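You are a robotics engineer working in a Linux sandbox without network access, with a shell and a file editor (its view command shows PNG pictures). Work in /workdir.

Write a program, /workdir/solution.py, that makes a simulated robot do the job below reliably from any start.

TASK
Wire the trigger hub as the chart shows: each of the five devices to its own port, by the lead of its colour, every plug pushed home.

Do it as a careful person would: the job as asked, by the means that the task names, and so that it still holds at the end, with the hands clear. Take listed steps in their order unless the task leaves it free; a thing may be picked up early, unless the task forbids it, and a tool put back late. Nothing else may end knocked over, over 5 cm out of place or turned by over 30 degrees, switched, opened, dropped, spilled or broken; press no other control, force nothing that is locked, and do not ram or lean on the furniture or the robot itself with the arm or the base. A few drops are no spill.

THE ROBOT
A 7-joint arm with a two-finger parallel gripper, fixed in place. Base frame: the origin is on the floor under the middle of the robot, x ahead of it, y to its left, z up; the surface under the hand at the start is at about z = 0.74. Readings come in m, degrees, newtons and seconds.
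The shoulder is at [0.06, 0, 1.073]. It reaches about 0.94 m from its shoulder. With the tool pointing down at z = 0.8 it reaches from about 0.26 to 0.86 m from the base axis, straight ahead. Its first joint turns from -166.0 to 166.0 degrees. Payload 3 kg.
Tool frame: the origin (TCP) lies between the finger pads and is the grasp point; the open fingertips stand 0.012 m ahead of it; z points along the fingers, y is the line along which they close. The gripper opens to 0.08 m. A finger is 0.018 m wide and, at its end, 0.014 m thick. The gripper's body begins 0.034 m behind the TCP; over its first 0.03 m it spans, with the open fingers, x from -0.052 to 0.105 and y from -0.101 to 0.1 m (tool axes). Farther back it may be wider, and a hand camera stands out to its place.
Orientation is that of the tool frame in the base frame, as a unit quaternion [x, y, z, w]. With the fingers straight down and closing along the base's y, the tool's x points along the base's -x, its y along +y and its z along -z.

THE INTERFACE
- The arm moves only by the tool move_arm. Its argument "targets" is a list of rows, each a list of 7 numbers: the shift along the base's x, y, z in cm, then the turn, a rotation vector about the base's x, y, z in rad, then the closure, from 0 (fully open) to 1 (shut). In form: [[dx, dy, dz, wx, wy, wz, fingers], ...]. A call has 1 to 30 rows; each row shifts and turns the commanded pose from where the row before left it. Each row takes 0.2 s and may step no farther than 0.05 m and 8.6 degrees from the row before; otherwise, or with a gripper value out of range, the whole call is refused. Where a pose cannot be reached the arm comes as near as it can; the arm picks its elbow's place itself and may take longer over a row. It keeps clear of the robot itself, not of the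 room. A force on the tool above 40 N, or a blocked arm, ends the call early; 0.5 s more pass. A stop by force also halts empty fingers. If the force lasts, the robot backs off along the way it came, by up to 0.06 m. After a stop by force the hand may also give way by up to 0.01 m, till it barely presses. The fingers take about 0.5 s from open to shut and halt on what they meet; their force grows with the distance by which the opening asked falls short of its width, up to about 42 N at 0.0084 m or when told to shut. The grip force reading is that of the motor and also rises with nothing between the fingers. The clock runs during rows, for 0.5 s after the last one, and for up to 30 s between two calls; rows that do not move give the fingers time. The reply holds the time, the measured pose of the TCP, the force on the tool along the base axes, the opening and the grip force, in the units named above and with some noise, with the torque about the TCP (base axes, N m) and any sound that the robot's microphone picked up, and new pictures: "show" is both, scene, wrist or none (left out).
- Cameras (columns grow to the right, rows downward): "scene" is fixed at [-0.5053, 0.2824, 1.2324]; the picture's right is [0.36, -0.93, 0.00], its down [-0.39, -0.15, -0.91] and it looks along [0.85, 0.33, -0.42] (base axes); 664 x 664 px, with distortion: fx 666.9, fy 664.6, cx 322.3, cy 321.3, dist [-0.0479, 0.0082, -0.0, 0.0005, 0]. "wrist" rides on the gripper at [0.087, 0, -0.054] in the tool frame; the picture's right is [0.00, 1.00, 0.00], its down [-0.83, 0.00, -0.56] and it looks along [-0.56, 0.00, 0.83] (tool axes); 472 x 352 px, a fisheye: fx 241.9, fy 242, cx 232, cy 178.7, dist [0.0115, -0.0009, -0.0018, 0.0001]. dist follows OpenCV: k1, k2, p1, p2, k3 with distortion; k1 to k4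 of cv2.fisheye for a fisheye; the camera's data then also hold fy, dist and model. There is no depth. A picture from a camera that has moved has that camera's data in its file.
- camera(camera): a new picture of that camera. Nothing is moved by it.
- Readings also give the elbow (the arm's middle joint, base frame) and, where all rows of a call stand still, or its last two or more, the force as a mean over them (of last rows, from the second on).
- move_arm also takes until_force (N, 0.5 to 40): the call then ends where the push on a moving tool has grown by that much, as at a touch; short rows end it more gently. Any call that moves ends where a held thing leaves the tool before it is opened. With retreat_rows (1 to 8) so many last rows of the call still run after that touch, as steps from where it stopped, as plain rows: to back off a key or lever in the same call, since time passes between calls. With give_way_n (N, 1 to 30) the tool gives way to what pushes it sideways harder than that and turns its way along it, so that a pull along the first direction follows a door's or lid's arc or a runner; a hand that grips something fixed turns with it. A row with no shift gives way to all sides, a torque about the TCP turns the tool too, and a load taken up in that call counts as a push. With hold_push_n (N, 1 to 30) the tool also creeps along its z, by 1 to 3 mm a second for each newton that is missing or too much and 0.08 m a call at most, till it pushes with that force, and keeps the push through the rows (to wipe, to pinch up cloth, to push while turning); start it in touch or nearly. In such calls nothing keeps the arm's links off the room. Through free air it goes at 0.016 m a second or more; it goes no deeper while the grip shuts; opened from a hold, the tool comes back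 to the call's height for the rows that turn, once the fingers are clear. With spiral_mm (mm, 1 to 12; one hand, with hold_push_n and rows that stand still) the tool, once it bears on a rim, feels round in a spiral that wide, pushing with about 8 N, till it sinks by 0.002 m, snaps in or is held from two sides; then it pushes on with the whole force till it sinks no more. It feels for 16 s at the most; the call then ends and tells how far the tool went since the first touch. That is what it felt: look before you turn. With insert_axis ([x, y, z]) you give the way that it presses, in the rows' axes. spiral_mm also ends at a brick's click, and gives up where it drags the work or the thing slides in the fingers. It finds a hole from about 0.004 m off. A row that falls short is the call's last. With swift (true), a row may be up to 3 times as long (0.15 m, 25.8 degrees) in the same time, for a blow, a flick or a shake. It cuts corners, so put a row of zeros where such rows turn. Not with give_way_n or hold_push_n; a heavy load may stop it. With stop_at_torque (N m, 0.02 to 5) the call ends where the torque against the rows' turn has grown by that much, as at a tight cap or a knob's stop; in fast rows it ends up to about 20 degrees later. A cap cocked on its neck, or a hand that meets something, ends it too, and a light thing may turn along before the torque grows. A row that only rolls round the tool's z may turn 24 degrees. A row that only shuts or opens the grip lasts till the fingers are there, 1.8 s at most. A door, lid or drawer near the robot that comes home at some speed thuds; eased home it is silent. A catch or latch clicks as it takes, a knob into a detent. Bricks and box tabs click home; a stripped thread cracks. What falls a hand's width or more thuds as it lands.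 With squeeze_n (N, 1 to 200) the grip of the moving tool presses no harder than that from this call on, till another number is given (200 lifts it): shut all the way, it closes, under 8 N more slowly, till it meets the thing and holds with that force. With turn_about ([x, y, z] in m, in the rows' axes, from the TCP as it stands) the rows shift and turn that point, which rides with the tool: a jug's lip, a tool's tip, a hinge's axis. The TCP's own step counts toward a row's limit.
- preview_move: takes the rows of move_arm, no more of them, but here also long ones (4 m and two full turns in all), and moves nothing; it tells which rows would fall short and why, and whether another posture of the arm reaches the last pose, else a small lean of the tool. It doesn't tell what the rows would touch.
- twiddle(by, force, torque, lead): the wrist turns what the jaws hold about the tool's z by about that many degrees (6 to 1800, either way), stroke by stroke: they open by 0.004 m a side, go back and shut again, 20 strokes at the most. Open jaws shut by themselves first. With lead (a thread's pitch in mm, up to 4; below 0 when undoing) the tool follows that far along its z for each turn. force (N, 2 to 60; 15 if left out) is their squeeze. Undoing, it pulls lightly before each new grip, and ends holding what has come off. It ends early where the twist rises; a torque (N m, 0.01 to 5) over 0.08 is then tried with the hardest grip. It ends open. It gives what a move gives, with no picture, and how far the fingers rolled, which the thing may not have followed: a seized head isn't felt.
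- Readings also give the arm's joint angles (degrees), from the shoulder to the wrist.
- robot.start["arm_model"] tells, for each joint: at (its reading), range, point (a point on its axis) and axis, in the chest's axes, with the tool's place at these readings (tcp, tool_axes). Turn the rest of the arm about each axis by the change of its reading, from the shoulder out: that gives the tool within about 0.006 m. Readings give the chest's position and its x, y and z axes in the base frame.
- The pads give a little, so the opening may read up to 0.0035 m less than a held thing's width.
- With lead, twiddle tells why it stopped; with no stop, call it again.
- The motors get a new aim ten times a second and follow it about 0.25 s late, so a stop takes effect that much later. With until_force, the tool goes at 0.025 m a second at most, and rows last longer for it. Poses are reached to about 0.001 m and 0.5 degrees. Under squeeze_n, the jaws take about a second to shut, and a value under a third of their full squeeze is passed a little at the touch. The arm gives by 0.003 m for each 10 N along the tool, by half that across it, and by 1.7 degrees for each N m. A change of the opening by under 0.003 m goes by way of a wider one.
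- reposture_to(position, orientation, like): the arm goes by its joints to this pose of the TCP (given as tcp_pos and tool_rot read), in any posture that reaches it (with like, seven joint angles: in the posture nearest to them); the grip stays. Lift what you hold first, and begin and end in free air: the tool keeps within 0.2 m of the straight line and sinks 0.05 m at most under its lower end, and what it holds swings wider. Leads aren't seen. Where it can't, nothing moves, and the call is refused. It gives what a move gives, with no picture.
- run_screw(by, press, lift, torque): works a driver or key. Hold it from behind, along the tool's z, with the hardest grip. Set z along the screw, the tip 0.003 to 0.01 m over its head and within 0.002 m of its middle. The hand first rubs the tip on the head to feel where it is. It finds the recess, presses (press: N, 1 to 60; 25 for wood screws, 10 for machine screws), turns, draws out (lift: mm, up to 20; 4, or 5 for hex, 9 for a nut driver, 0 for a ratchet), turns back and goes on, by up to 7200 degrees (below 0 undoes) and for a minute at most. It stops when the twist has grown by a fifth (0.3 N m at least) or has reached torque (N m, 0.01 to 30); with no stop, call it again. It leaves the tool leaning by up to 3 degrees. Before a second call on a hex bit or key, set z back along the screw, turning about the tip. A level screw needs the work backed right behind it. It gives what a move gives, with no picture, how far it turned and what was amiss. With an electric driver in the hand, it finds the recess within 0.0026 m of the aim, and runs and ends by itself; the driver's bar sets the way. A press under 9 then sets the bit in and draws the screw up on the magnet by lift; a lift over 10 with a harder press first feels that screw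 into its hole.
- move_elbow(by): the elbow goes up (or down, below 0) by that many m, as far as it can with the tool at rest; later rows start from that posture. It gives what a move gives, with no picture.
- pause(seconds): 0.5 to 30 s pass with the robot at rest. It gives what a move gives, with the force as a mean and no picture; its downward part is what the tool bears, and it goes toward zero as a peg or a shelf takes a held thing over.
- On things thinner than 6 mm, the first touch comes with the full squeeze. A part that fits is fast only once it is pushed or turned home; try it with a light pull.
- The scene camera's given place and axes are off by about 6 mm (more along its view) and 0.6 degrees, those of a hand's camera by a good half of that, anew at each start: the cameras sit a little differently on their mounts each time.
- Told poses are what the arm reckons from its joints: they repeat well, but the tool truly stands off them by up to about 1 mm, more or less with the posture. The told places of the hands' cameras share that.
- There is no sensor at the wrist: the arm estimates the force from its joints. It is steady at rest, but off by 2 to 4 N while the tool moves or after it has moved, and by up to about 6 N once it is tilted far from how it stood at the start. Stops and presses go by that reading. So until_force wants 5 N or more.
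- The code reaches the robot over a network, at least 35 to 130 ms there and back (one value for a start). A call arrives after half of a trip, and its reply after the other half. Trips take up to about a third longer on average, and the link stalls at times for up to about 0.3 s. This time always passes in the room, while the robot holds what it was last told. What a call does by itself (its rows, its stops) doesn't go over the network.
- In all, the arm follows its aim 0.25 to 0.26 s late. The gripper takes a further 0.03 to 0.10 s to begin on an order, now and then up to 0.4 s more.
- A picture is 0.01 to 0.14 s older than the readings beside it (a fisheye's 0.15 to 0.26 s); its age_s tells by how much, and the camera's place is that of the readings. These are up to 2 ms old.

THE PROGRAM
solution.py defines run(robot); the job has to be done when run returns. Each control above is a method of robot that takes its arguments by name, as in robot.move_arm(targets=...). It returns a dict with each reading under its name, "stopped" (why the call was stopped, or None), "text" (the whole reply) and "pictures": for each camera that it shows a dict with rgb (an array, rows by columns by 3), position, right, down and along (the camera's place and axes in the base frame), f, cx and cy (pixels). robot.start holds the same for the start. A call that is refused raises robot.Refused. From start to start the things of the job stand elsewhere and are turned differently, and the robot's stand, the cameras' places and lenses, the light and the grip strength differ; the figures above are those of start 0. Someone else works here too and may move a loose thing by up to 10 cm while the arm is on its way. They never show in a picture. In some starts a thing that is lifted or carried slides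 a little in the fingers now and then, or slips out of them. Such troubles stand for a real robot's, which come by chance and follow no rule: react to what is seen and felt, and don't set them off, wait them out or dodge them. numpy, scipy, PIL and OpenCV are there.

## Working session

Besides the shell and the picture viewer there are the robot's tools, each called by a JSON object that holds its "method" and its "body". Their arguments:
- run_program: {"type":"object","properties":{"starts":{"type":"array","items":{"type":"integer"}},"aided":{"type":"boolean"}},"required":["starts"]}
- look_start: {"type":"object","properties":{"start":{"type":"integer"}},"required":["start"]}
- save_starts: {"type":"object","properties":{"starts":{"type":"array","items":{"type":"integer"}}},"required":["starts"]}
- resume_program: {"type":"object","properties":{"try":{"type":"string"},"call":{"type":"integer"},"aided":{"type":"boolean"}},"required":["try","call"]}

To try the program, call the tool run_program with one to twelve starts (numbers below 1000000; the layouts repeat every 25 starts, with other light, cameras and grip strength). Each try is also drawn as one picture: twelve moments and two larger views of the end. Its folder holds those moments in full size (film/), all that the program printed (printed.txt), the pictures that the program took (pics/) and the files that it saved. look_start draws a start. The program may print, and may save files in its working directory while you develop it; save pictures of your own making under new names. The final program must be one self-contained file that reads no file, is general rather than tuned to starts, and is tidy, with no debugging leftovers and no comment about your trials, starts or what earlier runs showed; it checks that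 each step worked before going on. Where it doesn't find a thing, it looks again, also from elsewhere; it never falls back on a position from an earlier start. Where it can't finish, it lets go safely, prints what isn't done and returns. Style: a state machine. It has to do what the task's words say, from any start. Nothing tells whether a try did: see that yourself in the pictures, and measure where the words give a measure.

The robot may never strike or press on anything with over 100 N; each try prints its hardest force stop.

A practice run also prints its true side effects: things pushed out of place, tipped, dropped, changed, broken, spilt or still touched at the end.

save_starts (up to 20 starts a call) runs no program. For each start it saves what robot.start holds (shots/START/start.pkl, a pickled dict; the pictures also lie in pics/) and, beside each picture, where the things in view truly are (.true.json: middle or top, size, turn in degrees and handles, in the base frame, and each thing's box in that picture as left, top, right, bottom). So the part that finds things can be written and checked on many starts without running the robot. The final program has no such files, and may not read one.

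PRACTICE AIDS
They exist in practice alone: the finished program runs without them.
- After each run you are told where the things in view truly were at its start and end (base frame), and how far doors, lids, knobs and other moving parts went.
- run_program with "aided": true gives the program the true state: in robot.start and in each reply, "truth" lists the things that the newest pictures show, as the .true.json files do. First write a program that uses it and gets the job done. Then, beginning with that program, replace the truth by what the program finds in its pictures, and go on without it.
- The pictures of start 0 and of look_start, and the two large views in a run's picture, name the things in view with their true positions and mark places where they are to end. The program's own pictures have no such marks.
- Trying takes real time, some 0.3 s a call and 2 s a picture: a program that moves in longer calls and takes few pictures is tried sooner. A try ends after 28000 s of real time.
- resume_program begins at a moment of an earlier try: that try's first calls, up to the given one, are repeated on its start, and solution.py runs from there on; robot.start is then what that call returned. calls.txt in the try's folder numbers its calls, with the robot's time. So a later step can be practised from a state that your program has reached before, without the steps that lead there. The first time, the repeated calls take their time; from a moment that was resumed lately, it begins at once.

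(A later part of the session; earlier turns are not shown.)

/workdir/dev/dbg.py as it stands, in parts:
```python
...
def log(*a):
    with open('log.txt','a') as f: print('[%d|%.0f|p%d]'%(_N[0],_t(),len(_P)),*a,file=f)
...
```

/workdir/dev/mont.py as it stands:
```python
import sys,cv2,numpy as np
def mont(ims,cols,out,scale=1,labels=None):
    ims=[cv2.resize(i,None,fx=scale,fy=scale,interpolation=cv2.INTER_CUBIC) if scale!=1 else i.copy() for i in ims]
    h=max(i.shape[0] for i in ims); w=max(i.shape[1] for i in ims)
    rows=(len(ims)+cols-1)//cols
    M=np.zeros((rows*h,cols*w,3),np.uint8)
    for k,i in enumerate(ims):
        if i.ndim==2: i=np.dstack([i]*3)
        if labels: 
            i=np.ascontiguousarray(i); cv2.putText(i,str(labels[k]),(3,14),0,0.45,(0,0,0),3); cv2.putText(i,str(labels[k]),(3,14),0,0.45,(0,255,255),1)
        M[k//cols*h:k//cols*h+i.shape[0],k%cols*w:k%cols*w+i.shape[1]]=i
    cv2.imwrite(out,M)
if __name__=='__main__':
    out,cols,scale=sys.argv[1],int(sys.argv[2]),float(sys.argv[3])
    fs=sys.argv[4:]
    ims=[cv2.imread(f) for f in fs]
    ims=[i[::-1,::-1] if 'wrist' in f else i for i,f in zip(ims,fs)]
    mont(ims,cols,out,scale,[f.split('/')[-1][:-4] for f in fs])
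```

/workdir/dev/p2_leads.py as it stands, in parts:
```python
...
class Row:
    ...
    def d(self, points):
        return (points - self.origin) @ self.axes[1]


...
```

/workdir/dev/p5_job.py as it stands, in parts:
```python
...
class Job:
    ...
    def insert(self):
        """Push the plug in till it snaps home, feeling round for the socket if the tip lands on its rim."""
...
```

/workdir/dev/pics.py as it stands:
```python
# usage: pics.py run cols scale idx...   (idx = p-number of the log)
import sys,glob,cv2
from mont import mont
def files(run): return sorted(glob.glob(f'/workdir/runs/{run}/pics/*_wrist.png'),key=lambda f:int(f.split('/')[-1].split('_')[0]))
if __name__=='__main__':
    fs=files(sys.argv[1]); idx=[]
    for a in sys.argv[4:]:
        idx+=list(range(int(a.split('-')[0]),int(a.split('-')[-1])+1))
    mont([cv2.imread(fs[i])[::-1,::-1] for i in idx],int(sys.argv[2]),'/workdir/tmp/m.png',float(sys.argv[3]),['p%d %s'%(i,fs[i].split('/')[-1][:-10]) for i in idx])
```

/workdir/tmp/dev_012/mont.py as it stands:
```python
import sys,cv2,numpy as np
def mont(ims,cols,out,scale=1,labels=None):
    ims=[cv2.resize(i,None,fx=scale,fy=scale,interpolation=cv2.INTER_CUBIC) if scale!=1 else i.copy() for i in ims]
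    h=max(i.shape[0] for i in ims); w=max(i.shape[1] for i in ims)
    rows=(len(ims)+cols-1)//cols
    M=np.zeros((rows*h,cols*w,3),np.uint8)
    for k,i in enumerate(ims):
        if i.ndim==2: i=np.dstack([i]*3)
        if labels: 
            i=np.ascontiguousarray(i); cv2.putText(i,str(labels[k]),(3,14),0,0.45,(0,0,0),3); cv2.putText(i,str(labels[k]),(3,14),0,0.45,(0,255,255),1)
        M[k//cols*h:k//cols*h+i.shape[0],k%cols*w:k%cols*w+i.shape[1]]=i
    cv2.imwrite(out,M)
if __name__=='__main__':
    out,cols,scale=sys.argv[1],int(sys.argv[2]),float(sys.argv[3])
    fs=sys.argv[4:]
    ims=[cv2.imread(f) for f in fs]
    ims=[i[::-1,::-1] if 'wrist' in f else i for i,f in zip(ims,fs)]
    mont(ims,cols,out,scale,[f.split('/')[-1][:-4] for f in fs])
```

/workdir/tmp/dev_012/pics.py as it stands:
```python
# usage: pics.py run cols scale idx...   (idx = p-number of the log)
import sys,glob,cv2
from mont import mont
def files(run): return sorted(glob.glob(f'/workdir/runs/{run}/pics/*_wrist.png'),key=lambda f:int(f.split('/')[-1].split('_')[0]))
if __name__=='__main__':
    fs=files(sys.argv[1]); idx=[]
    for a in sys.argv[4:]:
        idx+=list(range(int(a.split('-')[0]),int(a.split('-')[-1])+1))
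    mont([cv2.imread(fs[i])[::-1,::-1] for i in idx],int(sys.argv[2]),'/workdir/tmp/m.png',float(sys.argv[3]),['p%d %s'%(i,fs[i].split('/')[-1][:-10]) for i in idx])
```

{"method": "run_program", "body": {"starts": [28,79,207,253,257,186,51,52,56,58,59,60], "aided": true}}

```text
start 28: the program ran to its end; ended at 931 s after 531 calls; force stops 0; side effects: none; picture: runs/022_start28/film.png
truly, at the start (base frame, m): blue lead middle [0.248, 0.631, 0.743]; blue plug middle [0.032, 0.636, 0.746], turned 88.0 degrees; blue plug middle [0.463, 0.624, 0.746], turned -92.0 degrees; red lead middle [0.038, 0.563, 0.743]; red plug middle [-0.176, 0.567, 0.746], turned 89.0 degrees; red plug middle [0.251, 0.559, 0.746], turned -91.0 degrees; yellow lead middle [0.309, 0.673, 0.743]; yellow plug middle [0.525, 0.66, 0.746], turned -93.0 degrees; yellow plug middle [0.094, 0.684, 0.746], turned 87.0 degrees; green lead middle [0.344, 0.53, 0.743]; green plug middle [0.557, 0.545, 0.746], turned -86.0 degrees; green plug middle [0.131, 0.516, 0.746], turned 94.0 degrees; purple lead middle [0.235, 0.592, 0.743]; purple plug middle [0.449, 0.586, 0.746], turned -91.0 degrees; purple plug middle [0.022, 0.596, 0.746], turned 89.0 degrees
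truly, at the end (base frame, m): blue lead middle [0.022, 0.62, 0.754]; blue plug middle [-0.105, 0.717, 0.772], turned 1.0 degrees; blue plug middle [0.143, 0.717, 0.771], turned -1.0 degrees; red lead middle [0.049, 0.604, 0.755]; red plug middle [0.0, 0.716, 0.772], turned 0.0 degrees; red plug middle [0.101, 0.716, 0.772], turned 0.0 degrees; yellow lead middle [0.267, 0.609, 0.754]; yellow plug middle [0.355, 0.718, 0.772], turned 0.0 degrees; yellow plug middle [0.185, 0.718, 0.772], turned 0.0 degrees; green lead middle [0.356, 0.608, 0.755]; green plug middle [0.43, 0.716, 0.772], turned 0.0 degrees; green plug middle [0.269, 0.716, 0.772], turned 1.0 degrees; purple lead middle [0.367, 0.629, 0.757]; purple plug middle [0.51, 0.716, 0.772], turned 0.0 degrees; purple plug middle [0.227, 0.716, 0.772], turned 0.0 degrees; wiring chart middle [0.157, 0.923, 0.873], turned 0.0 degrees
All five devices are wired to the hub.
time 930.7 effort {'green': 4, 'red': 4, 'purple': 4, 'blue': 5, 'yellow': 7} setbacks 0

start 79: the program ran to its end; ended at 920 s after 539 calls; force stops 0; side effects: none; picture: runs/022_start79/film.png
truly, at the start (base frame, m): blue lead middle [0.085, 0.636, 0.743]; blue plug middle [-0.131, 0.641, 0.746], turned 89.0 degrees; blue plug middle [0.3, 0.63, 0.746], turned -91.0 degrees; red lead middle [0.097, 0.523, 0.743]; red plug middle [-0.113, 0.488, 0.746], turned 98.0 degrees; red plug middle [0.307, 0.554, 0.746], turned -83.0 degrees; yellow lead middle [0.169, 0.661, 0.743]; yellow plug middle [0.385, 0.645, 0.746], turned -94.0 degrees; yellow plug middle [-0.046, 0.675, 0.746], turned 86.0 degrees; green lead middle [0.049, 0.545, 0.744]; green plug middle [0.258, 0.503, 0.746], turned -102.0 degrees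; green plug middle [-0.161, 0.578, 0.746], turned 82.0 degrees; purple lead middle [0.21, 0.584, 0.743]; purple plug middle [0.424, 0.583, 0.746], turned -90.0 degrees; purple plug middle [-0.003, 0.583, 0.746], turned 90.0 degrees
truly, at the end (base frame, m): blue lead middle [-0.028, 0.62, 0.755]; blue plug middle [-0.155, 0.717, 0.772], turned 0.0 degrees; blue plug middle [0.093, 0.717, 0.772], turned 0.0 degrees; red lead middle [-0.001, 0.604, 0.756]; red plug middle [-0.05, 0.716, 0.772], turned 0.0 degrees; red plug middle [0.051, 0.716, 0.772], turned 0.0 degrees; yellow lead middle [0.216, 0.609, 0.754]; yellow plug middle [0.305, 0.718, 0.772], turned 0.0 degrees; yellow plug middle [0.135, 0.718, 0.772], turned 0.0 degrees; green lead middle [0.306, 0.608, 0.756]; green plug middle [0.38, 0.716, 0.772], turned 0.0 degrees; green plug middle [0.219, 0.716, 0.772], turned 1.0 degrees; purple lead middle [0.319, 0.629, 0.758]; purple plug middle [0.46, 0.716, 0.772], turned 0.0 degrees; purple plug middle [0.177, 0.715, 0.772], turned 2.0 degrees; wiring chart middle [0.135, 0.924, 0.873], turned 0.0 degrees
All five devices are wired to the hub.
time 919.5 effort {'green': 4, 'red': 4, 'purple': 4, 'blue': 5, 'yellow': 5} setbacks 0

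start 207: the program ran to its end; ended at 1107 s after 647 calls; force stops 1, the hardest at 164 N; side effects: none; picture: runs/022_start207/film.png
truly, at the start (base frame, m): blue lead middle [-0.057, 0.663, 0.743]; blue plug middle [-0.27, 0.626, 0.746], turned 100.0 degrees; blue plug middle [0.155, 0.698, 0.746], turned -80.0 degrees; red lead middle [-0.003, 0.556, 0.743]; red plug middle [-0.217, 0.55, 0.746], turned 91.0 degrees; red plug middle [0.211, 0.561, 0.746], turned -89.0 degrees; yellow lead middle [0.131, 0.638, 0.744]; yellow plug middle [0.341, 0.588, 0.746], turned -103.0 degrees; yellow plug middle [-0.079, 0.689, 0.747], turned 77.0 degrees; green lead middle [0.066, 0.478, 0.743]; green plug middle [0.275, 0.524, 0.746], turned -78.0 degrees; green plug middle [-0.143, 0.433, 0.746], turned 102.0 degrees; purple lead middle [0.051, 0.615, 0.744]; purple plug middle [0.265, 0.628, 0.747], turned -90.0 degrees; purple plug middle [-0.161, 0.599, 0.746], turned 92.0 degrees
truly, at the end (base frame, m): blue lead middle [-0.125, 0.621, 0.754]; blue plug middle [-0.255, 0.717, 0.771], turned 0.0 degrees; blue plug middle [-0.007, 0.717, 0.772], turned 0.0 degrees; red lead middle [-0.101, 0.604, 0.756]; red plug middle [-0.15, 0.716, 0.772], turned 0.0 degrees; red plug middle [-0.049, 0.716, 0.772], turned 0.0 degrees; yellow lead middle [0.099, 0.613, 0.756]; yellow plug middle [0.205, 0.718, 0.772], turned -1.0 degrees; yellow plug middle [0.035, 0.718, 0.772], turned 1.0 degrees; green lead middle [0.203, 0.607, 0.756]; green plug middle [0.28, 0.716, 0.772], turned 0.0 degrees; green plug middle [0.119, 0.716, 0.771], turned 0.0 degrees; purple lead middle [0.22, 0.632, 0.752]; purple plug middle [0.36, 0.715, 0.771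], turned -1.0 degrees; purple plug middle [0.077, 0.715, 0.772], turned 1.0 degrees; wiring chart middle [0.06, 0.924, 0.873], turned -1.0 degrees
relay: the fingers shut to 2 mm on a thing of 17 mm
look: a lead is caught in the fingers
All five devices are wired to the hub.
time 1107.0 effort {'green': 4, 'red': 4, 'purple': 9, 'yellow': 3, 'blue': 9} setbacks 2

start 253: the program ran to its end; ended at 924 s after 521 calls; force stops 0; side effects: none; picture: runs/022_start253/film.png
truly, at the start (base frame, m): blue lead middle [0.248, 0.631, 0.743]; blue plug middle [0.033, 0.636, 0.746], turned 88.0 degrees; blue plug middle [0.463, 0.624, 0.746], turned -92.0 degrees; red lead middle [0.038, 0.563, 0.743]; red plug middle [-0.176, 0.567, 0.746], turned 89.0 degrees; red plug middle [0.252, 0.559, 0.746], turned -91.0 degrees; yellow lead middle [0.31, 0.672, 0.743]; yellow plug middle [0.525, 0.66, 0.746], turned -93.0 degrees; yellow plug middle [0.094, 0.684, 0.746], turned 87.0 degrees; green lead middle [0.344, 0.53, 0.743]; green plug middle [0.558, 0.545, 0.746], turned -86.0 degrees; green plug middle [0.131, 0.516, 0.746], turned 94.0 degrees; purple lead middle [0.235, 0.592, 0.743]; purple plug middle [0.449, 0.586, 0.746], turned -91.0 degrees; purple plug middle [0.022, 0.596, 0.746], turned 89.0 degrees
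truly, at the end (base frame, m): blue lead middle [0.022, 0.62, 0.754]; blue plug middle [-0.105, 0.717, 0.772], turned 0.0 degrees; blue plug middle [0.143, 0.717, 0.771], turned 0.0 degrees; red lead middle [0.049, 0.603, 0.754]; red plug middle [0.0, 0.715, 0.771], turned -1.0 degrees; red plug middle [0.101, 0.716, 0.772], turned 0.0 degrees; yellow lead middle [0.267, 0.609, 0.753]; yellow plug middle [0.355, 0.718, 0.772], turned 0.0 degrees; yellow plug middle [0.185, 0.718, 0.771], turned 0.0 degrees; green lead middle [0.356, 0.608, 0.755]; green plug middle [0.43, 0.716, 0.772], turned 0.0 degrees; green plug middle [0.269, 0.716, 0.772], turned 0.0 degrees; purple lead middle [0.368, 0.628, 0.757]; purple plug middle [0.51, 0.715, 0.772], turned 0.0 degrees; purple plug middle [0.227, 0.715, 0.771], turned 0.0 degrees; wiring chart middle [0.157, 0.923, 0.873], turned 0.0 degrees
All five devices are wired to the hub.
time 924.1 effort {'green': 4, 'red': 4, 'purple': 4, 'blue': 5, 'yellow': 7} setbacks 0

start 257: the program ran to its end; ended at 962 s after 561 calls; force stops 0; side effects: none; picture: runs/022_start257/film.png
truly, at the start (base frame, m): blue lead middle [-0.057, 0.663, 0.743]; blue plug middle [-0.27, 0.626, 0.746], turned 100.0 degrees; blue plug middle [0.155, 0.698, 0.746], turned -80.0 degrees; red lead middle [-0.003, 0.556, 0.743]; red plug middle [-0.217, 0.55, 0.746], turned 91.0 degrees; red plug middle [0.211, 0.561, 0.746], turned -89.0 degrees; yellow lead middle [0.131, 0.638, 0.744]; yellow plug middle [0.341, 0.588, 0.746], turned -103.0 degrees; yellow plug middle [-0.079, 0.689, 0.747], turned 77.0 degrees; green lead middle [0.066, 0.478, 0.743]; green plug middle [0.274, 0.524, 0.746], turned -78.0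 degrees; green plug middle [-0.143, 0.433, 0.746], turned 102.0 degrees; purple lead middle [0.051, 0.615, 0.744]; purple plug middle [0.264, 0.628, 0.747], turned -90.0 degrees; purple plug middle [-0.162, 0.598, 0.746], turned 92.0 degrees
truly, at the end (base frame, m): blue lead middle [-0.128, 0.62, 0.754]; blue plug middle [-0.255, 0.717, 0.771], turned 0.0 degrees; blue plug middle [-0.007, 0.717, 0.772], turned -1.0 degrees; red lead middle [-0.101, 0.603, 0.755]; red plug middle [-0.15, 0.716, 0.772], turned 1.0 degrees; red plug middle [-0.049, 0.715, 0.771], turned 0.0 degrees; yellow lead middle [0.124, 0.608, 0.757]; yellow plug middle [0.205, 0.718, 0.772], turned 180.0 degrees; yellow plug middle [0.035, 0.718, 0.772], turned -180.0 degrees; green lead middle [0.206, 0.608, 0.756]; green plug middle [0.28, 0.716, 0.772], turned 0.0 degrees; green plug middle [0.119, 0.716, 0.772], turned 0.0 degrees; purple lead middle [0.218, 0.629, 0.759]; purple plug middle [0.36, 0.716, 0.772], turned 0.0 degrees; purple plug middle [0.077, 0.716, 0.772], turned 0.0 degrees; wiring chart middle [0.06, 0.924, 0.873], turned -1.0 degrees
All five devices are wired to the hub.
time 961.5 effort {'green': 4, 'red': 4, 'purple': 5, 'yellow': 6, 'blue': 5} setbacks 0

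start 186: the program ran to its end; ended at 954 s after 572 calls; force stops 0; side effects: none; picture: runs/022_start186/film.png
truly, at the start (base frame, m): blue lead middle [-0.036, 0.618, 0.743]; blue plug middle [-0.252, 0.616, 0.746], turned 90.0 degrees; blue plug middle [0.179, 0.619, 0.746], turned -88.0 degrees; red lead middle [-0.059, 0.57, 0.743]; red plug middle [-0.272, 0.579, 0.746], turned 87.0 degrees; red plug middle [0.155, 0.56, 0.746], turned -93.0 degrees; yellow lead middle [0.099, 0.688, 0.743]; yellow plug middle [0.315, 0.678, 0.746], turned -93.0 degrees; yellow plug middle [-0.117, 0.698, 0.746], turned 87.0 degrees; green lead middle [0.069, 0.539, 0.743]; green plug middle [0.282, 0.556, 0.746], turned -85.0 degrees; green plug middle [-0.144, 0.522, 0.746], turned 95.0 degrees; purple lead middle [0.11, 0.597, 0.743]; purple plug middle [0.323, 0.62, 0.746], turned -83.0 degrees; purple plug middle [-0.102, 0.578, 0.746], turned 96.0 degrees
truly, at the end (base frame, m): blue lead middle [-0.128, 0.621, 0.755]; blue plug middle [-0.255, 0.717, 0.772], turned 0.0 degrees; blue plug middle [-0.007, 0.717, 0.772], turned 0.0 degrees; red lead middle [-0.101, 0.603, 0.755]; red plug middle [-0.15, 0.716, 0.772], turned 0.0 degrees; red plug middle [-0.049, 0.716, 0.771], turned -1.0 degrees; yellow lead middle [0.116, 0.609, 0.754]; yellow plug middle [0.205, 0.718, 0.772], turned 0.0 degrees; yellow plug middle [0.035, 0.718, 0.772], turned 0.0 degrees; green lead middle [0.205, 0.608, 0.756]; green plug middle [0.28, 0.716, 0.772], turned 0.0 degrees; green plug middle [0.119, 0.716, 0.773], turned 0.0 degrees; purple lead middle [0.218, 0.629, 0.758]; purple plug middle [0.36, 0.716, 0.772], turned 0.0 degrees; purple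 plug middle [0.077, 0.715, 0.772], turned 0.0 degrees; wiring chart middle [0.035, 0.924, 0.873], turned 0.0 degrees
All five devices are wired to the hub.
time 953.8 effort {'green': 4, 'red': 4, 'purple': 5, 'blue': 4, 'yellow': 6} setbacks 0

start 51: the program ran to its end; ended at 1040 s after 587 calls; force stops 0; side effects: none; picture: runs/022_start51/film.png
truly, at the start (base frame, m): blue lead middle [0.61, -0.072, 0.743]; blue plug middle [0.617, 0.143, 0.746], turned -2.0 degrees; blue plug middle [0.6, -0.287, 0.746], turned 178.0 degrees; red lead middle [0.506, -0.038, 0.743]; red plug middle [0.49, 0.175, 0.746], turned 4.0 degrees; red plug middle [0.522, -0.251, 0.746], turned -176.0 degrees; yellow lead middle [0.644, -0.196, 0.743]; yellow plug middle [0.647, -0.412, 0.746], turned -179.0 degrees; yellow plug middle [0.641, 0.02, 0.746], turned 1.0 degrees; green lead middle [0.458, -0.19, 0.743]; green plug middle [0.488, -0.402, 0.746], turned -172.0 degrees; green plug middle [0.429, 0.022, 0.746], turned 8.0 degrees; purple lead middle [0.555, -0.211, 0.743]; purple plug middle [0.572, -0.423, 0.746], turned -175.0 degrees; purple plug middle [0.536, 0.002, 0.746], turned 5.0 degrees; wiring chart middle [0.87, -0.188, 0.873], turned -89.0 degrees
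truly, at the end (base frame, m): blue lead middle [0.57, 0.028, 0.754]; blue plug middle [0.667, 0.155, 0.771], turned -90.0 degrees; blue plug middle [0.667, -0.093, 0.771], turned -90.0 degrees; red lead middle [0.553, 0.001, 0.755]; red plug middle [0.666, 0.05, 0.772], turned -90.0 degrees; red plug middle [0.666, -0.051, 0.772], turned -90.0 degrees; yellow lead middle [0.559, -0.216, 0.753]; yellow plug middle [0.668, -0.305, 0.772], turned -90.0 degrees; yellow plug middle [0.668, -0.135, 0.771], turned -90.0 degrees; green lead middle [0.558, -0.306, 0.756]; green plug middle [0.666, -0.38, 0.772], turned -90.0 degrees; green plug middle [0.666, -0.219, 0.773], turned -89.0 degrees; purple lead middle [0.578, -0.318, 0.757]; purple plug middle [0.665, -0.46, 0.771], turned -90.0 degrees; purple plug middle [0.665, -0.177, 0.772], turned -90.0 degrees; wiring chart middle [0.87, -0.188, 0.873], turned -89.0 degrees
pick: there is no room for the fingers beside the plug
pick: there is no room for the fingers beside the plug
All five devices are wired to the hub.
time 1039.5 effort {'green': 4, 'red': 4, 'purple': 5, 'blue': 9, 'yellow': 6} setbacks 2

start 52: the program ran to its end; ended at 951 s after 532 calls; force stops 0; side effects: none; picture: runs/022_start52/film.png
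truly, at the start (base frame, m): blue lead middle [0.614, -0.104, 0.743]; blue plug middle [0.636, 0.11, 0.746], turned -6.0 degrees; blue plug middle [0.59, -0.319, 0.746], turned 174.0 degrees; red lead middle [0.5, -0.137, 0.743]; red plug middle [0.473, 0.075, 0.746], turned 7.0 degrees; red plug middle [0.527, -0.349, 0.746], turned -173.0 degrees; yellow lead middle [0.61, -0.311, 0.743]; yellow plug middle [0.61, -0.527, 0.746], turned -179.0 degrees; yellow plug middle [0.605, -0.095, 0.746], turned 3.0 degrees; green lead middle [0.445, -0.272, 0.743]; green plug middle [0.493, -0.48, 0.746], turned -167.0 degrees; green plug middle [0.398, -0.063, 0.746], turned 13.0 degrees; purple lead middle [0.559, -0.201, 0.743]; purple plug middle [0.557, -0.414, 0.746], turned 180.0 degrees; purple plug middle [0.559, 0.013, 0.746], turned 0.0 degrees
truly, at the end (base frame, m): blue lead middle [0.57, -0.072, 0.754]; blue plug middle [0.667, 0.055, 0.772], turned -90.0 degrees; blue plug middle [0.667, -0.193, 0.772], turned -90.0 degrees; red lead middle [0.554, -0.099, 0.756]; red plug middle [0.666, -0.05, 0.772], turned -90.0 degrees; red plug middle [0.666, -0.151, 0.772], turned -90.0 degrees; yellow lead middle [0.559, -0.316, 0.754]; yellow plug middle [0.668, -0.405, 0.772], turned -90.0 degrees; yellow plug middle [0.668, -0.235, 0.772], turned -90.0 degrees; green lead middle [0.557, -0.405, 0.756]; green plug middle [0.665, -0.48, 0.772], turned -90.0 degrees; green plug middle [0.666, -0.319, 0.772], turned -90.0 degrees; purple lead middle [0.578, -0.418, 0.757]; purple plug middle [0.665, -0.56, 0.771], turned -91.0 degrees; purple plug middle [0.665, -0.277, 0.772], turned -90.0 degrees; wiring chart middle [0.874, -0.2, 0.873], turned -91.0 degrees
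All five devices are wired to the hub.
time 951.2 effort {'green': 4, 'red': 4, 'purple': 4, 'yellow': 7, 'blue': 4} setbacks 0

start 56: the program ran to its end; ended at 987 s after 580 calls; force stops 0; side effects: none; picture: runs/022_start56/film.png
truly, at the start (base frame, m): blue lead middle [0.595, -0.166, 0.743]; blue plug middle [0.583, 0.049, 0.746], turned 2.0 degrees; blue plug middle [0.617, -0.381, 0.746], turned -174.0 degrees; red lead middle [0.529, -0.17, 0.743]; red plug middle [0.533, 0.043, 0.746], turned -5.0 degrees; red plug middle [0.565, -0.379, 0.746], turned -162.0 degrees; yellow lead middle [0.629, -0.157, 0.743]; yellow plug middle [0.638, -0.373, 0.746], turned -175.0 degrees; yellow plug middle [0.627, 0.059, 0.746], turned 0.0 degrees; green lead middle [0.497, -0.336, 0.743]; green plug middle [0.533, -0.546, 0.746], turned -171.0 degrees; green plug middle [0.464, -0.125, 0.746], turned 10.0 degrees; purple lead middle [0.578, -0.348, 0.743]; purple plug middle [0.622, -0.557, 0.746], turned -168.0 degrees; purple plug middle [0.534, -0.14, 0.746], turned 12.0 degrees; wiring chart middle [0.878, -0.21, 0.873], turned -90.0 degrees
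truly, at the end (base frame, m): blue lead middle [0.57, -0.073, 0.754]; blue plug middle [0.667, 0.055, 0.772], turned -90.0 degrees; blue plug middle [0.667, -0.193, 0.772], turned -90.0 degrees; red lead middle [0.553, -0.1, 0.755]; red plug middle [0.666, -0.05, 0.772], turned -90.0 degrees; red plug middle [0.666, -0.151, 0.772], turned -90.0 degrees; yellow lead middle [0.558, -0.324, 0.756]; yellow plug middle [0.668, -0.405, 0.772], turned 90.0 degrees; yellow plug middle [0.668, -0.235, 0.771], turned 90.0 degrees; green lead middle [0.557, -0.406, 0.756]; green plug middle [0.665, -0.48, 0.772], turned -90.0 degrees; green plug middle [0.666, -0.319, 0.772], turned -90.0 degrees; purple lead middle [0.578, -0.418, 0.759]; purple plug middle [0.665, -0.56, 0.772], turned -90.0 degrees; purple plug middle [0.665, -0.277, 0.771], turned -90.0 degrees; wiring chart middle [0.878, -0.21, 0.873], turned -90.0 degrees
All five devices are wired to the hub.
time 986.7 effort {'green': 4, 'red': 4, 'purple': 5, 'blue': 8, 'yellow': 4} setbacks 0

start 58: the program ran to its end; ended at 1127 s after 662 calls; force stops 0; side effects: none; picture: runs/022_start58/film.png
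truly, at the start (base frame, m): blue lead middle [0.608, 0.034, 0.744]; blue plug middle [0.626, 0.249, 0.746], turned -7.0 degrees; blue plug middle [0.596, -0.182, 0.746], turned 177.0 degrees; red lead middle [0.508, -0.02, 0.743]; red plug middle [0.507, 0.193, 0.746], turned 0.0 degrees; red plug middle [0.508, -0.234, 0.746], turned -180.0 degrees; yellow lead middle [0.586, -0.121, 0.743]; yellow plug middle [0.541, -0.333, 0.746], turned 169.0 degrees; yellow plug middle [0.627, 0.09, 0.746], turned -11.0 degrees; green lead middle [0.431, -0.094, 0.743]; green plug middle [0.435, -0.308, 0.746], turned -179.0 degrees; green plug middle [0.426, 0.12, 0.746], turned 1.0 degrees; purple lead middle [0.563, -0.108, 0.744]; purple plug middle [0.591, -0.32, 0.746], turned -175.0 degrees; purple plug middle [0.53, 0.102, 0.746], turned 8.0 degrees
truly, at the end (base frame, m): blue lead middle [0.572, 0.123, 0.753]; blue plug middle [0.667, 0.255, 0.772], turned -90.0 degrees; blue plug middle [0.667, 0.007, 0.772], turned -90.0 degrees; red lead middle [0.553, 0.101, 0.755]; red plug middle [0.666, 0.15, 0.772], turned -90.0 degrees; red plug middle [0.666, 0.049, 0.772], turned -90.0 degrees; yellow lead middle [0.599, -0.077, 0.755]; yellow plug middle [0.668, -0.205, 0.772], turned -90.0 degrees; yellow plug middle [0.668, -0.035, 0.772], turned -90.0 degrees; green lead middle [0.557, -0.206, 0.755]; green plug middle [0.664, -0.28, 0.772], turned -90.0 degrees; green plug middle [0.666, -0.119, 0.772], turned -90.0 degrees; purple lead middle [0.58, -0.219, 0.754]; purple plug middle [0.665, -0.36, 0.772], turned -90.0 degrees; purple plug middle [0.665, -0.077, 0.772], turned -89.0 degrees; wiring chart middle [0.874, -0.009, 0.873], turned -91.0 degrees
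All five devices are wired to the hub.
time 1126.7 effort {'green': 4, 'red': 4, 'purple': 6, 'yellow': 7, 'blue': 9} setbacks 0

start 59: the program ran to its end; ended at 859 s after 502 calls; force stops 0; side effects: none; picture: runs/022_start59/film.png
truly, at the start (base frame, m): blue lead middle [0.61, -0.005, 0.743]; blue plug middle [0.633, 0.21, 0.746], turned -6.0 degrees; blue plug middle [0.586, -0.219, 0.746], turned 174.0 degrees; red lead middle [0.499, -0.081, 0.743]; red plug middle [0.496, 0.133, 0.746], turned 1.0 degrees; red plug middle [0.502, -0.294, 0.746], turned -179.0 degrees; yellow lead middle [0.636, -0.177, 0.743]; yellow plug middle [0.621, -0.392, 0.746], turned 176.0 degrees; yellow plug middle [0.65, 0.039, 0.746], turned -4.0 degrees; green lead middle [0.438, -0.084, 0.743]; green plug middle [0.415, -0.296, 0.746], turned 174.0 degrees; green plug middle [0.462, 0.129, 0.746], turned -6.0 degrees; purple lead middle [0.557, -0.063, 0.743]; purple plug middle [0.54, -0.276, 0.746], turned 176.0 degrees; purple plug middle [0.573, 0.15, 0.746], turned -4.0 degrees
truly, at the end (base frame, m): blue lead middle [0.571, 0.028, 0.755]; blue plug middle [0.667, 0.155, 0.772], turned -90.0 degrees; blue plug middle [0.668, -0.093, 0.772], turned -90.0 degrees; red lead middle [0.554, 0.001, 0.755]; red plug middle [0.666, 0.05, 0.772], turned -90.0 degrees; red plug middle [0.666, -0.051, 0.772], turned -90.0 degrees; yellow lead middle [0.559, -0.216, 0.754]; yellow plug middle [0.668, -0.305, 0.772], turned -90.0 degrees; yellow plug middle [0.668, -0.135, 0.772], turned -90.0 degrees; green lead middle [0.557, -0.306, 0.756]; green plug middle [0.665, -0.38, 0.772], turned -90.0 degrees; green plug middle [0.666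, -0.219, 0.772], turned -90.0 degrees; purple lead middle [0.579, -0.318, 0.758]; purple plug middle [0.665, -0.46, 0.772], turned -90.0 degrees; purple plug middle [0.665, -0.177, 0.772], turned -90.0 degrees; wiring chart middle [0.88, -0.111, 0.873], turned -89.0 degrees
All five devices are wired to the hub.
time 858.9 effort {'green': 4, 'red': 4, 'purple': 4, 'blue': 6, 'yellow': 4} setbacks 0

start 60: the program ran to its end; ended at 944 s after 523 calls; force stops 0; side effects: none; picture: runs/022_start60/film.png
truly, at the start (base frame, m): blue lead middle [0.609, -0.218, 0.743]; blue plug middle [0.615, -0.002, 0.746], turned -2.0 degrees; blue plug middle [0.602, -0.433, 0.746], turned 178.0 degrees; red lead middle [0.492, -0.123, 0.743]; red plug middle [0.468, 0.089, 0.746], turned 6.0 degrees; red plug middle [0.515, -0.335, 0.746], turned -174.0 degrees; yellow lead middle [0.645, -0.221, 0.743]; yellow plug middle [0.64, -0.437, 0.746], turned 179.0 degrees; yellow plug middle [0.647, -0.005, 0.746], turned -1.0 degrees; green lead middle [0.436, -0.189, 0.743]; green plug middle [0.451, -0.402, 0.746], turned -176.0 degrees; green plug middle [0.421, 0.025, 0.746], turned 4.0 degrees; purple lead middle [0.531, -0.211, 0.743]; purple plug middle [0.525, -0.425, 0.746], turned 179.0 degrees; purple plug middle [0.535, 0.002, 0.746], turned -1.0 degrees
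truly, at the end (base frame, m): blue lead middle [0.57, -0.022, 0.754]; blue plug middle [0.667, 0.105, 0.772], turned -90.0 degrees; blue plug middle [0.667, -0.143, 0.772], turned -90.0 degrees; red lead middle [0.554, -0.049, 0.755]; red plug middle [0.666, 0.0, 0.772], turned -90.0 degrees; red plug middle [0.666, -0.101, 0.772], turned -90.0 degrees; yellow lead middle [0.558, -0.271, 0.755]; yellow plug middle [0.668, -0.355, 0.772], turned 89.0 degrees; yellow plug middle [0.668, -0.185, 0.772], turned 90.0 degrees; green lead middle [0.558, -0.356, 0.756]; green plug middle [0.665, -0.43, 0.772], turned -90.0 degrees; green plug middle [0.666, -0.269, 0.772], turned -90.0 degrees; purple lead middle [0.578, -0.368, 0.759]; purple plug middle [0.665, -0.51, 0.772], turned -90.0 degrees; purple plug middle [0.665, -0.227, 0.772], turned -90.0 degrees; wiring chart middle [0.874, -0.185, 0.873], turned -90.0 degrees
All five devices are wired to the hub.
time 944.4 effort {'green': 4, 'red': 4, 'purple': 4, 'blue': 5, 'yellow': 6} setbacks 0
```

```bash
cd /workdir/dev; grep -n -B14 -A14 'RAISED' ../runs/022_start207/log.txt | cut -c1-330 | sed -e 's/stopped in row \([0-9]*\): the force on the tool changed.*/STOP \1/' -e 's/ q \[.*//' -e 's/| prior $//'
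```

```text
27-[105|184|p35] under purple False
28-[105|184|p35] lanes {'green': 0.345, 'red': 0.305, 'purple': 0.265}
29-[105|184|p35] choose -> relay ('plug', 'purple', '0.000', '(0.196,0.131)', '92', '(0.080,0.265)', '0.41')
30-[107|189|p36]    fit ['LYING'] purple m=0.87 d [-1.1  0.2 -0. ] 0.5 -0.0 err [-2.5  1.6 -0. ] yaw 0 pitch -0.0 tilt 90 ft [0.74, 0.753] 
31-[112|195|p36]    send {'until_force': 10} (0.195,0.131) h=0.0131 F [-1.2  0.2 -0.1] w 0.0252 []
32-[116|201|p36]    send {'until_force': 8} (0.080,0.265) h=0.0146 F [-0.6  1.3 -1.2] w 0.016 []
33-[121|211|p38] choose -> sweep ('sweep', 'purple', '0.000', '(-0.257,0.072)', '0', '(-0.257,0.135)', '1.00')
34-[123|215|p39]    fit ['LYING'] purple m=0.93 d [-0.4 -0.4 -0. ] -2.8 0.0 err [-0.6 -0.5 -0. ] yaw 0 pitch 0.0 tilt 90 ft [0.74, 0.753] 
35-[127|221|p39]    send {'until_force': 8} (-0.257,0.072) h=0.0158 F [-0.8  0.5 -1.2] w 0.0 []
36-[133|233|p41]    straighten [76.4, 19.7, 36.4, 106.9, -5.3, 72.8, 25.2] -> [106.7, 16.3, 3.1, 106.8, 5.0, 72.9, 17.8] 2.1s [0. 0. 0.]
37-[133|233|p41] choose -> relay ('plug', 'purple', '0.000', '(-0.266,0.153)', '71', '(-0.331,0.265)', '0.51')
38-[135|237|p42]    fit ['LYING'] purple m=0.74 d [-2.1 -1.6 -0. ] -1.9 0.0 err [-2.  -0.9 -0. ] yaw 1 pitch 0.0 tilt 90 ft [0.74, 0.753] 
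39-[140|243|p42]    send {'until_force': 10} (-0.264,0.155) h=0.0155 F [-0.2  1.5 -0.6] w 0.0252 []
40-[141|244|p42]    send {} (-0.289,0.132) h=0.0572 F [ 0.5 -0.1 -2.8] w 0.002 ['heard: thud', 'stopped in row 2: the force on the tool passed its limit at 164 N (the readings are from after the stop); the commanded pose is now the measured one']
41:[141|244|p42] relay RAISED Setback('the fingers shut to 2 mm on a thing of 17 mm')
42-[144|249|p42]    send {'until_force': 8} (-0.263,0.153) h=0.0183 F [-2.4  1.2  2.5] w 0.002 []
43:[150|260|p43] look RAISED Setback('a lead is caught in the fingers')
44-[153|265|p43]    send {'until_force': 8} (-0.180,0.204) h=0.0274 F [-2.4  0.   3.9] w 0.0048 []
45-[161|280|p45] choose -> relay ('cord', 'purple', '0.046', '(-0.178,0.188)', '33', '(-0.308,0.265)', '1.29')
46-[163|284|p46]    fit ['LYING'] purple m=0.84 d [-1.  -0.9 -0. ] -2.2 -0.0 err [-1.3 -0.5 -0. ] yaw -1 pitch -0.0 tilt 90 ft [0.74, 0.753] 
47-[168|290|p46]    send {'until_force': 10} (-0.175,0.188) h=0.0132 F [-0.6  0.7 -0.6] w 0.016 []
48-[172|297|p46]    send {'until_force': 8} (-0.308,0.264) h=0.0161 F [-1.9  0.7  1.9] w 0.0024 ["STOP 5
49-[177|308|p48]    straighten [85.6, 18.1, 26.3, 106.6, -1.9, 73.0, 22.3] -> [106.9, 16.5, 2.8, 106.5, 5.0, 73.4, 17.5] 1.8s [ 0. -0. -0.]
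50-[177|308|p48] choose -> assign_lane False
51-[181|314|p50] under yellow False
52-[181|314|p50] lanes {'green': 0.345, 'red': 0.305, 'purple': 0.265, 'yellow': 0.225}
53-[181|314|p50] choose -> relay ('plug', 'yellow', '0.000', '(0.004,0.136)', '61', '(0.096,0.225)', '0.34')
54-[183|318|p51]    fit ['LYING'] yellow m=0.98 d [ 0.4  0.3 -0. ] -3.6 -0.0 err [-1.4  0.7 -0.5] yaw 19 pitch -0.0 tilt 88 ft [0.739, 0.755] 
55-[187|323|p51]    send {'until_force': 10} (0.005,0.136) h=0.0164 F [-2.2  2.1  1.1] w 0.0211 []
56-[191|330|p51]    send {'until_force': 8} (0.096,0.226) h=0.0164 F [-1.   1.8 -0.9] w 0.0116 []
57-[196|339|p53] choose -> assign_lane False
```

```bash
cd /workdir/dev; python3 pics.py 022_start207 3 1.0 40-45; python3 - <<'E'
import cv2
from mont import mont
mont([cv2.imread('../runs/022_start207/map_%04d.png'%n) for n in (121,133,161)],3,'/workdir/tmp/m2.png',1.0,['']*3)
E
```

```text
(no output)
```

View /workdir/tmp/m.png

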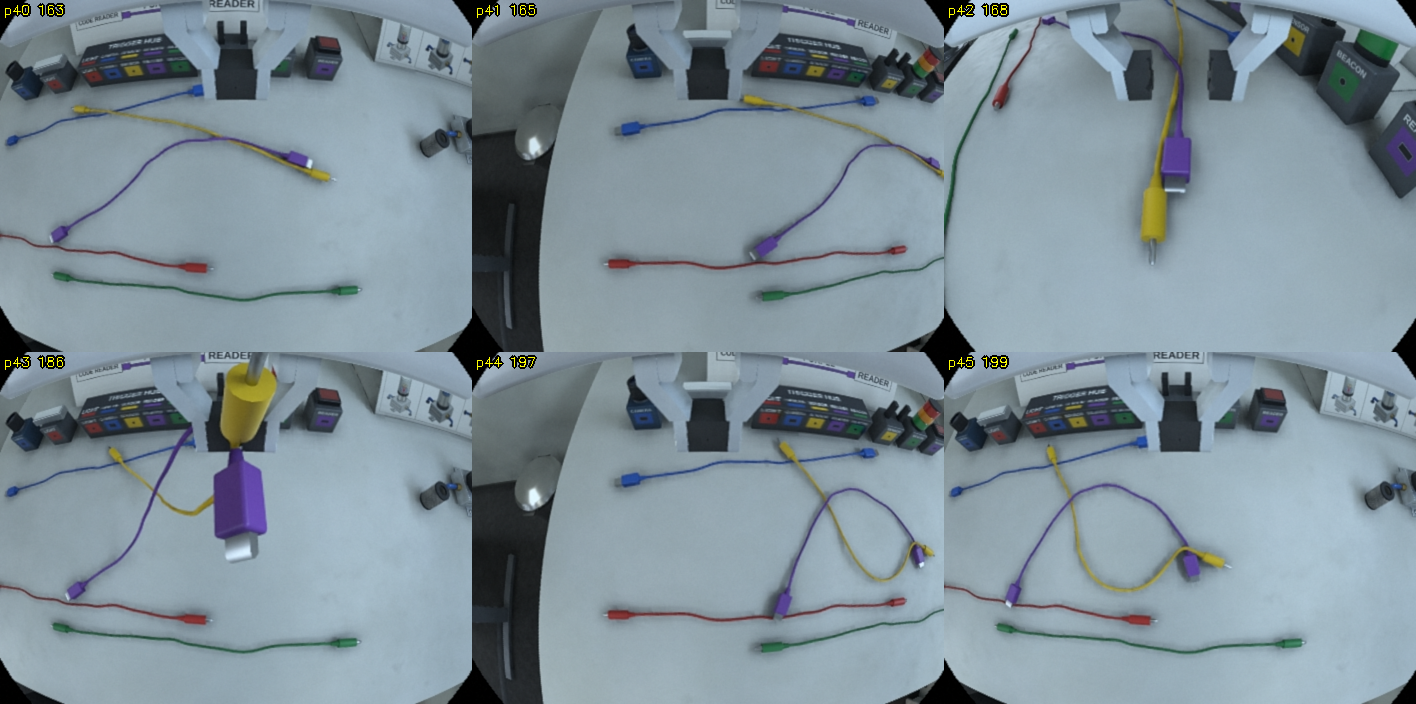

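View /workdir/tmp/m2.png

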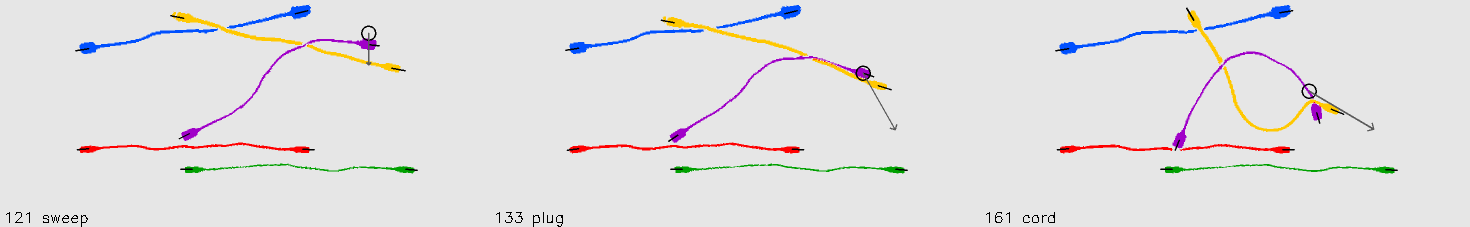

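```bash
cd /workdir/dev; python3 - <<'E'
import glob,re,collections
C=collections.Counter()
for f in sorted(glob.glob('../runs/0[12][234]_*/log.txt')):
    if 'start28' in f and '014' in f: continue
    L=open(f).read().split('\n')
    for i,l in enumerate(L):
        m=re.search(r"choose -> (\w+) \('(\w+)', '(\w+)'.*'(-?[\d.]+)'\)",l)
        if not m: continue
        k=m[2]
        if k=='plug':
            h=[re.search(r'h=([\d.]+)',x)[1] for x in L[i+1:i+4] if "'until_force': 10" in x]
            w=[re.search(r' w ([\d.]+)',x)[1] for x in L[i+1:i+5] if "'until_force': 8" in x]
            if h and float(h[0])>0.0150: k='plug-crowded'; print(f.split('/')[2],l.split(']')[0],m[3],m[4],h,w)
        C[k]+=1
print(C)
E
python3 - <<'E'
import cv2,sys
sys.path.insert(0,'/workdir/dev')
from pics import files
from mont import mont
ims=[]
for r in ('022_start58','014_start33'):
    ms=sorted(__import__('glob').glob(f'/workdir/runs/{r}/map_*.png')); ims+=[cv2.imread(m) for m in ms[-12:]]
mont(ims,4,'/workdir/tmp/m.png',0.8,['']*len(ims))
E
```

```text
012_start0 [65|110|p24 purple 0.24 ['0.0159'] ['0.016']
012_start0 [136|239|p39 blue 0.36 ['0.0163'] ['0.016']
012_start0 [311|563|p81 yellow 0.37 ['0.0164'] ['0.0113']
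012_start1 [322|569|p84 yellow 0.02 ['0.0151'] ['0.0116']
012_start2 [133|243|p39 yellow 0.35 ['0.0163'] ['0.0115']
012_start4 [48|76|p21 yellow 0.37 ['0.0161'] ['0.0115']
012_start4 [71|126|p29 yellow 0.35 ['0.0160'] ['0.0115']
012_start4 [131|237|p41 green 0.35 ['0.0161'] ['0.0115']
012_start4 [288|507|p74 purple 0.35 ['0.0163'] ['0.0162']
012_start4 [356|624|p89 green 0.37 ['0.0162'] ['0.0115']
012_start4 [395|697|p98 red 0.55 ['0.0157'] ['0.0118']
012_start4 [408|721|p101 red 0.03 ['0.0156'] ['0.0118']
012_start4 [424|749|p104 red 0.15 ['0.0162'] ['0.0115']
012_start4 [639|1155|p168 yellow 0.03 ['0.0400'] []
012_start5 [51|87|p21 purple 0.32 ['0.0155'] ['0.0162']
012_start5 [249|446|p63 green 0.41 ['0.0162'] ['0.0116']
012_start5 [265|474|p66 green 0.39 ['0.0158'] ['0.0116']
012_start5 [278|500|p69 green 0.45 ['0.0157'] ['0.0116']
012_start5 [294|529|p72 green 0.39 ['0.0158'] ['0.0116']
012_start5 [309|557|p75 green 0.36 ['0.0159'] ['0.0116']
012_start5 [325|585|p78 green 0.56 ['0.0160'] ['0.0116']
012_start5 [348|634|p86 green 0.42 ['0.0160'] ['0.0116']
012_start5 [377|688|p92 green 1.00 ['0.0156'] ['0.0116']
012_start5 [406|742|p98 green 0.45 ['0.0155'] ['0.0119']
012_start5 [422|770|p101 green 0.39 ['0.0153'] ['0.0119']
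012_start5 [454|830|p109 red 0.36 ['0.0161'] ['0.0116']
012_start6 [80|139|p28 red 0.36 ['0.0158'] ['0.0115']
012_start6 [177|308|p49 blue 0.35 ['0.0160'] ['0.0161']
012_start6 [413|770|p125 blue 0.34 ['0.0158'] ['0.0161']
012_start7 [120|210|p36 purple 0.48 ['0.0159'] []
012_start7 [177|308|p48 yellow 0.26 ['0.0156'] ['0.0117']
012_start7 [304|529|p75 yellow 0.13 ['0.0154'] ['0.0114']
013_start25 [67|114|p24 purple 0.23 ['0.0160'] ['0.0162']
013_start25 [146|262|p44 blue 0.36 ['0.0158'] ['0.0162']
013_start35 [81|142|p28 red 0.13 ['0.0161'] ['0.0117']
013_start35 [285|514|p73 blue 0.14 ['0.0161'] ['0.0164']
013_start4 [63|105|p26 green 0.35 ['0.0160'] ['0.0115']
013_start5 [122|220|p39 purple 0.64 ['0.0154'] ['0.0162']
013_start5 [167|302|p49 blue 0.05 ['0.0155'] ['0.0162']
014_start26 [279|490|p72 blue 0.16 ['0.0157'] ['0.0163']
014_start27 [140|250|p43 yellow 0.33 ['0.0166'] ['0.0118']
014_start31 [80|139|p28 red 0.36 ['0.0161'] ['0.0114']
014_start31 [153|268|p44 blue 0.57 ['0.0176'] []
014_start31 [291|504|p75 blue 0.17 ['0.0161'] ['0.0161']
014_start32 [131|230|p41 purple 0.79 ['0.0163'] ['0.0163']
014_start32 [207|364|p58 yellow 0.34 ['0.0163'] ['0.0117']
014_start33 [194|334|p57 yellow 0.49 ['0.0167'] ['0.0118']
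014_start33 [351|620|p93 yellow 0.23 ['0.0164'] ['0.0118']
014_start54 [58|98|p25 green 0.34 ['0.0157'] ['0.0115']
022_start207 [133|233|p41 purple 0.51 ['0.0155'] []
022_start207 [181|314|p50 yellow 0.34 ['0.0164'] ['0.0116']
022_start257 [129|227|p39 purple 0.85 ['0.0160'] ['0.0162']
022_start257 [178|308|p51 yellow 0.34 ['0.0158'] ['0.0116']
022_start257 [284|488|p75 yellow 0.32 ['0.0162'] ['0.0116']
022_start51 [318|575|p81 blue 0.05 ['0.0155'] ['0.0163']
022_start52 [144|263|p43 yellow 0.36 ['0.0165'] ['0.0115']
022_start56 [88|145|p30 red 0.36 ['0.0161'] ['0.0114']
022_start56 [185|320|p52 blue 0.36 ['0.0161'] ['0.0162']
022_start56 [284|485|p74 blue 0.16 ['0.0162'] ['0.0162']
022_start58 [190|338|p56 yellow 0.35 ['0.0158'] ['0.0117']
022_start58 [248|439|p68 blue 0.36 ['0.0163'] ['0.0164']
022_start58 [378|661|p95 yellow 0.27 ['0.0164'] ['0.0117']
022_start60 [79|142|p29 red 0.08 ['0.0157'] ['0.0113']
022_start79 [58|112|p25 green 0.35 ['0.0159'] ['0.0116']
Counter({'wire': 313, 'plug': 280, 'sweep': 130, 'plug-crowded': 64, 'cord': 36})
```

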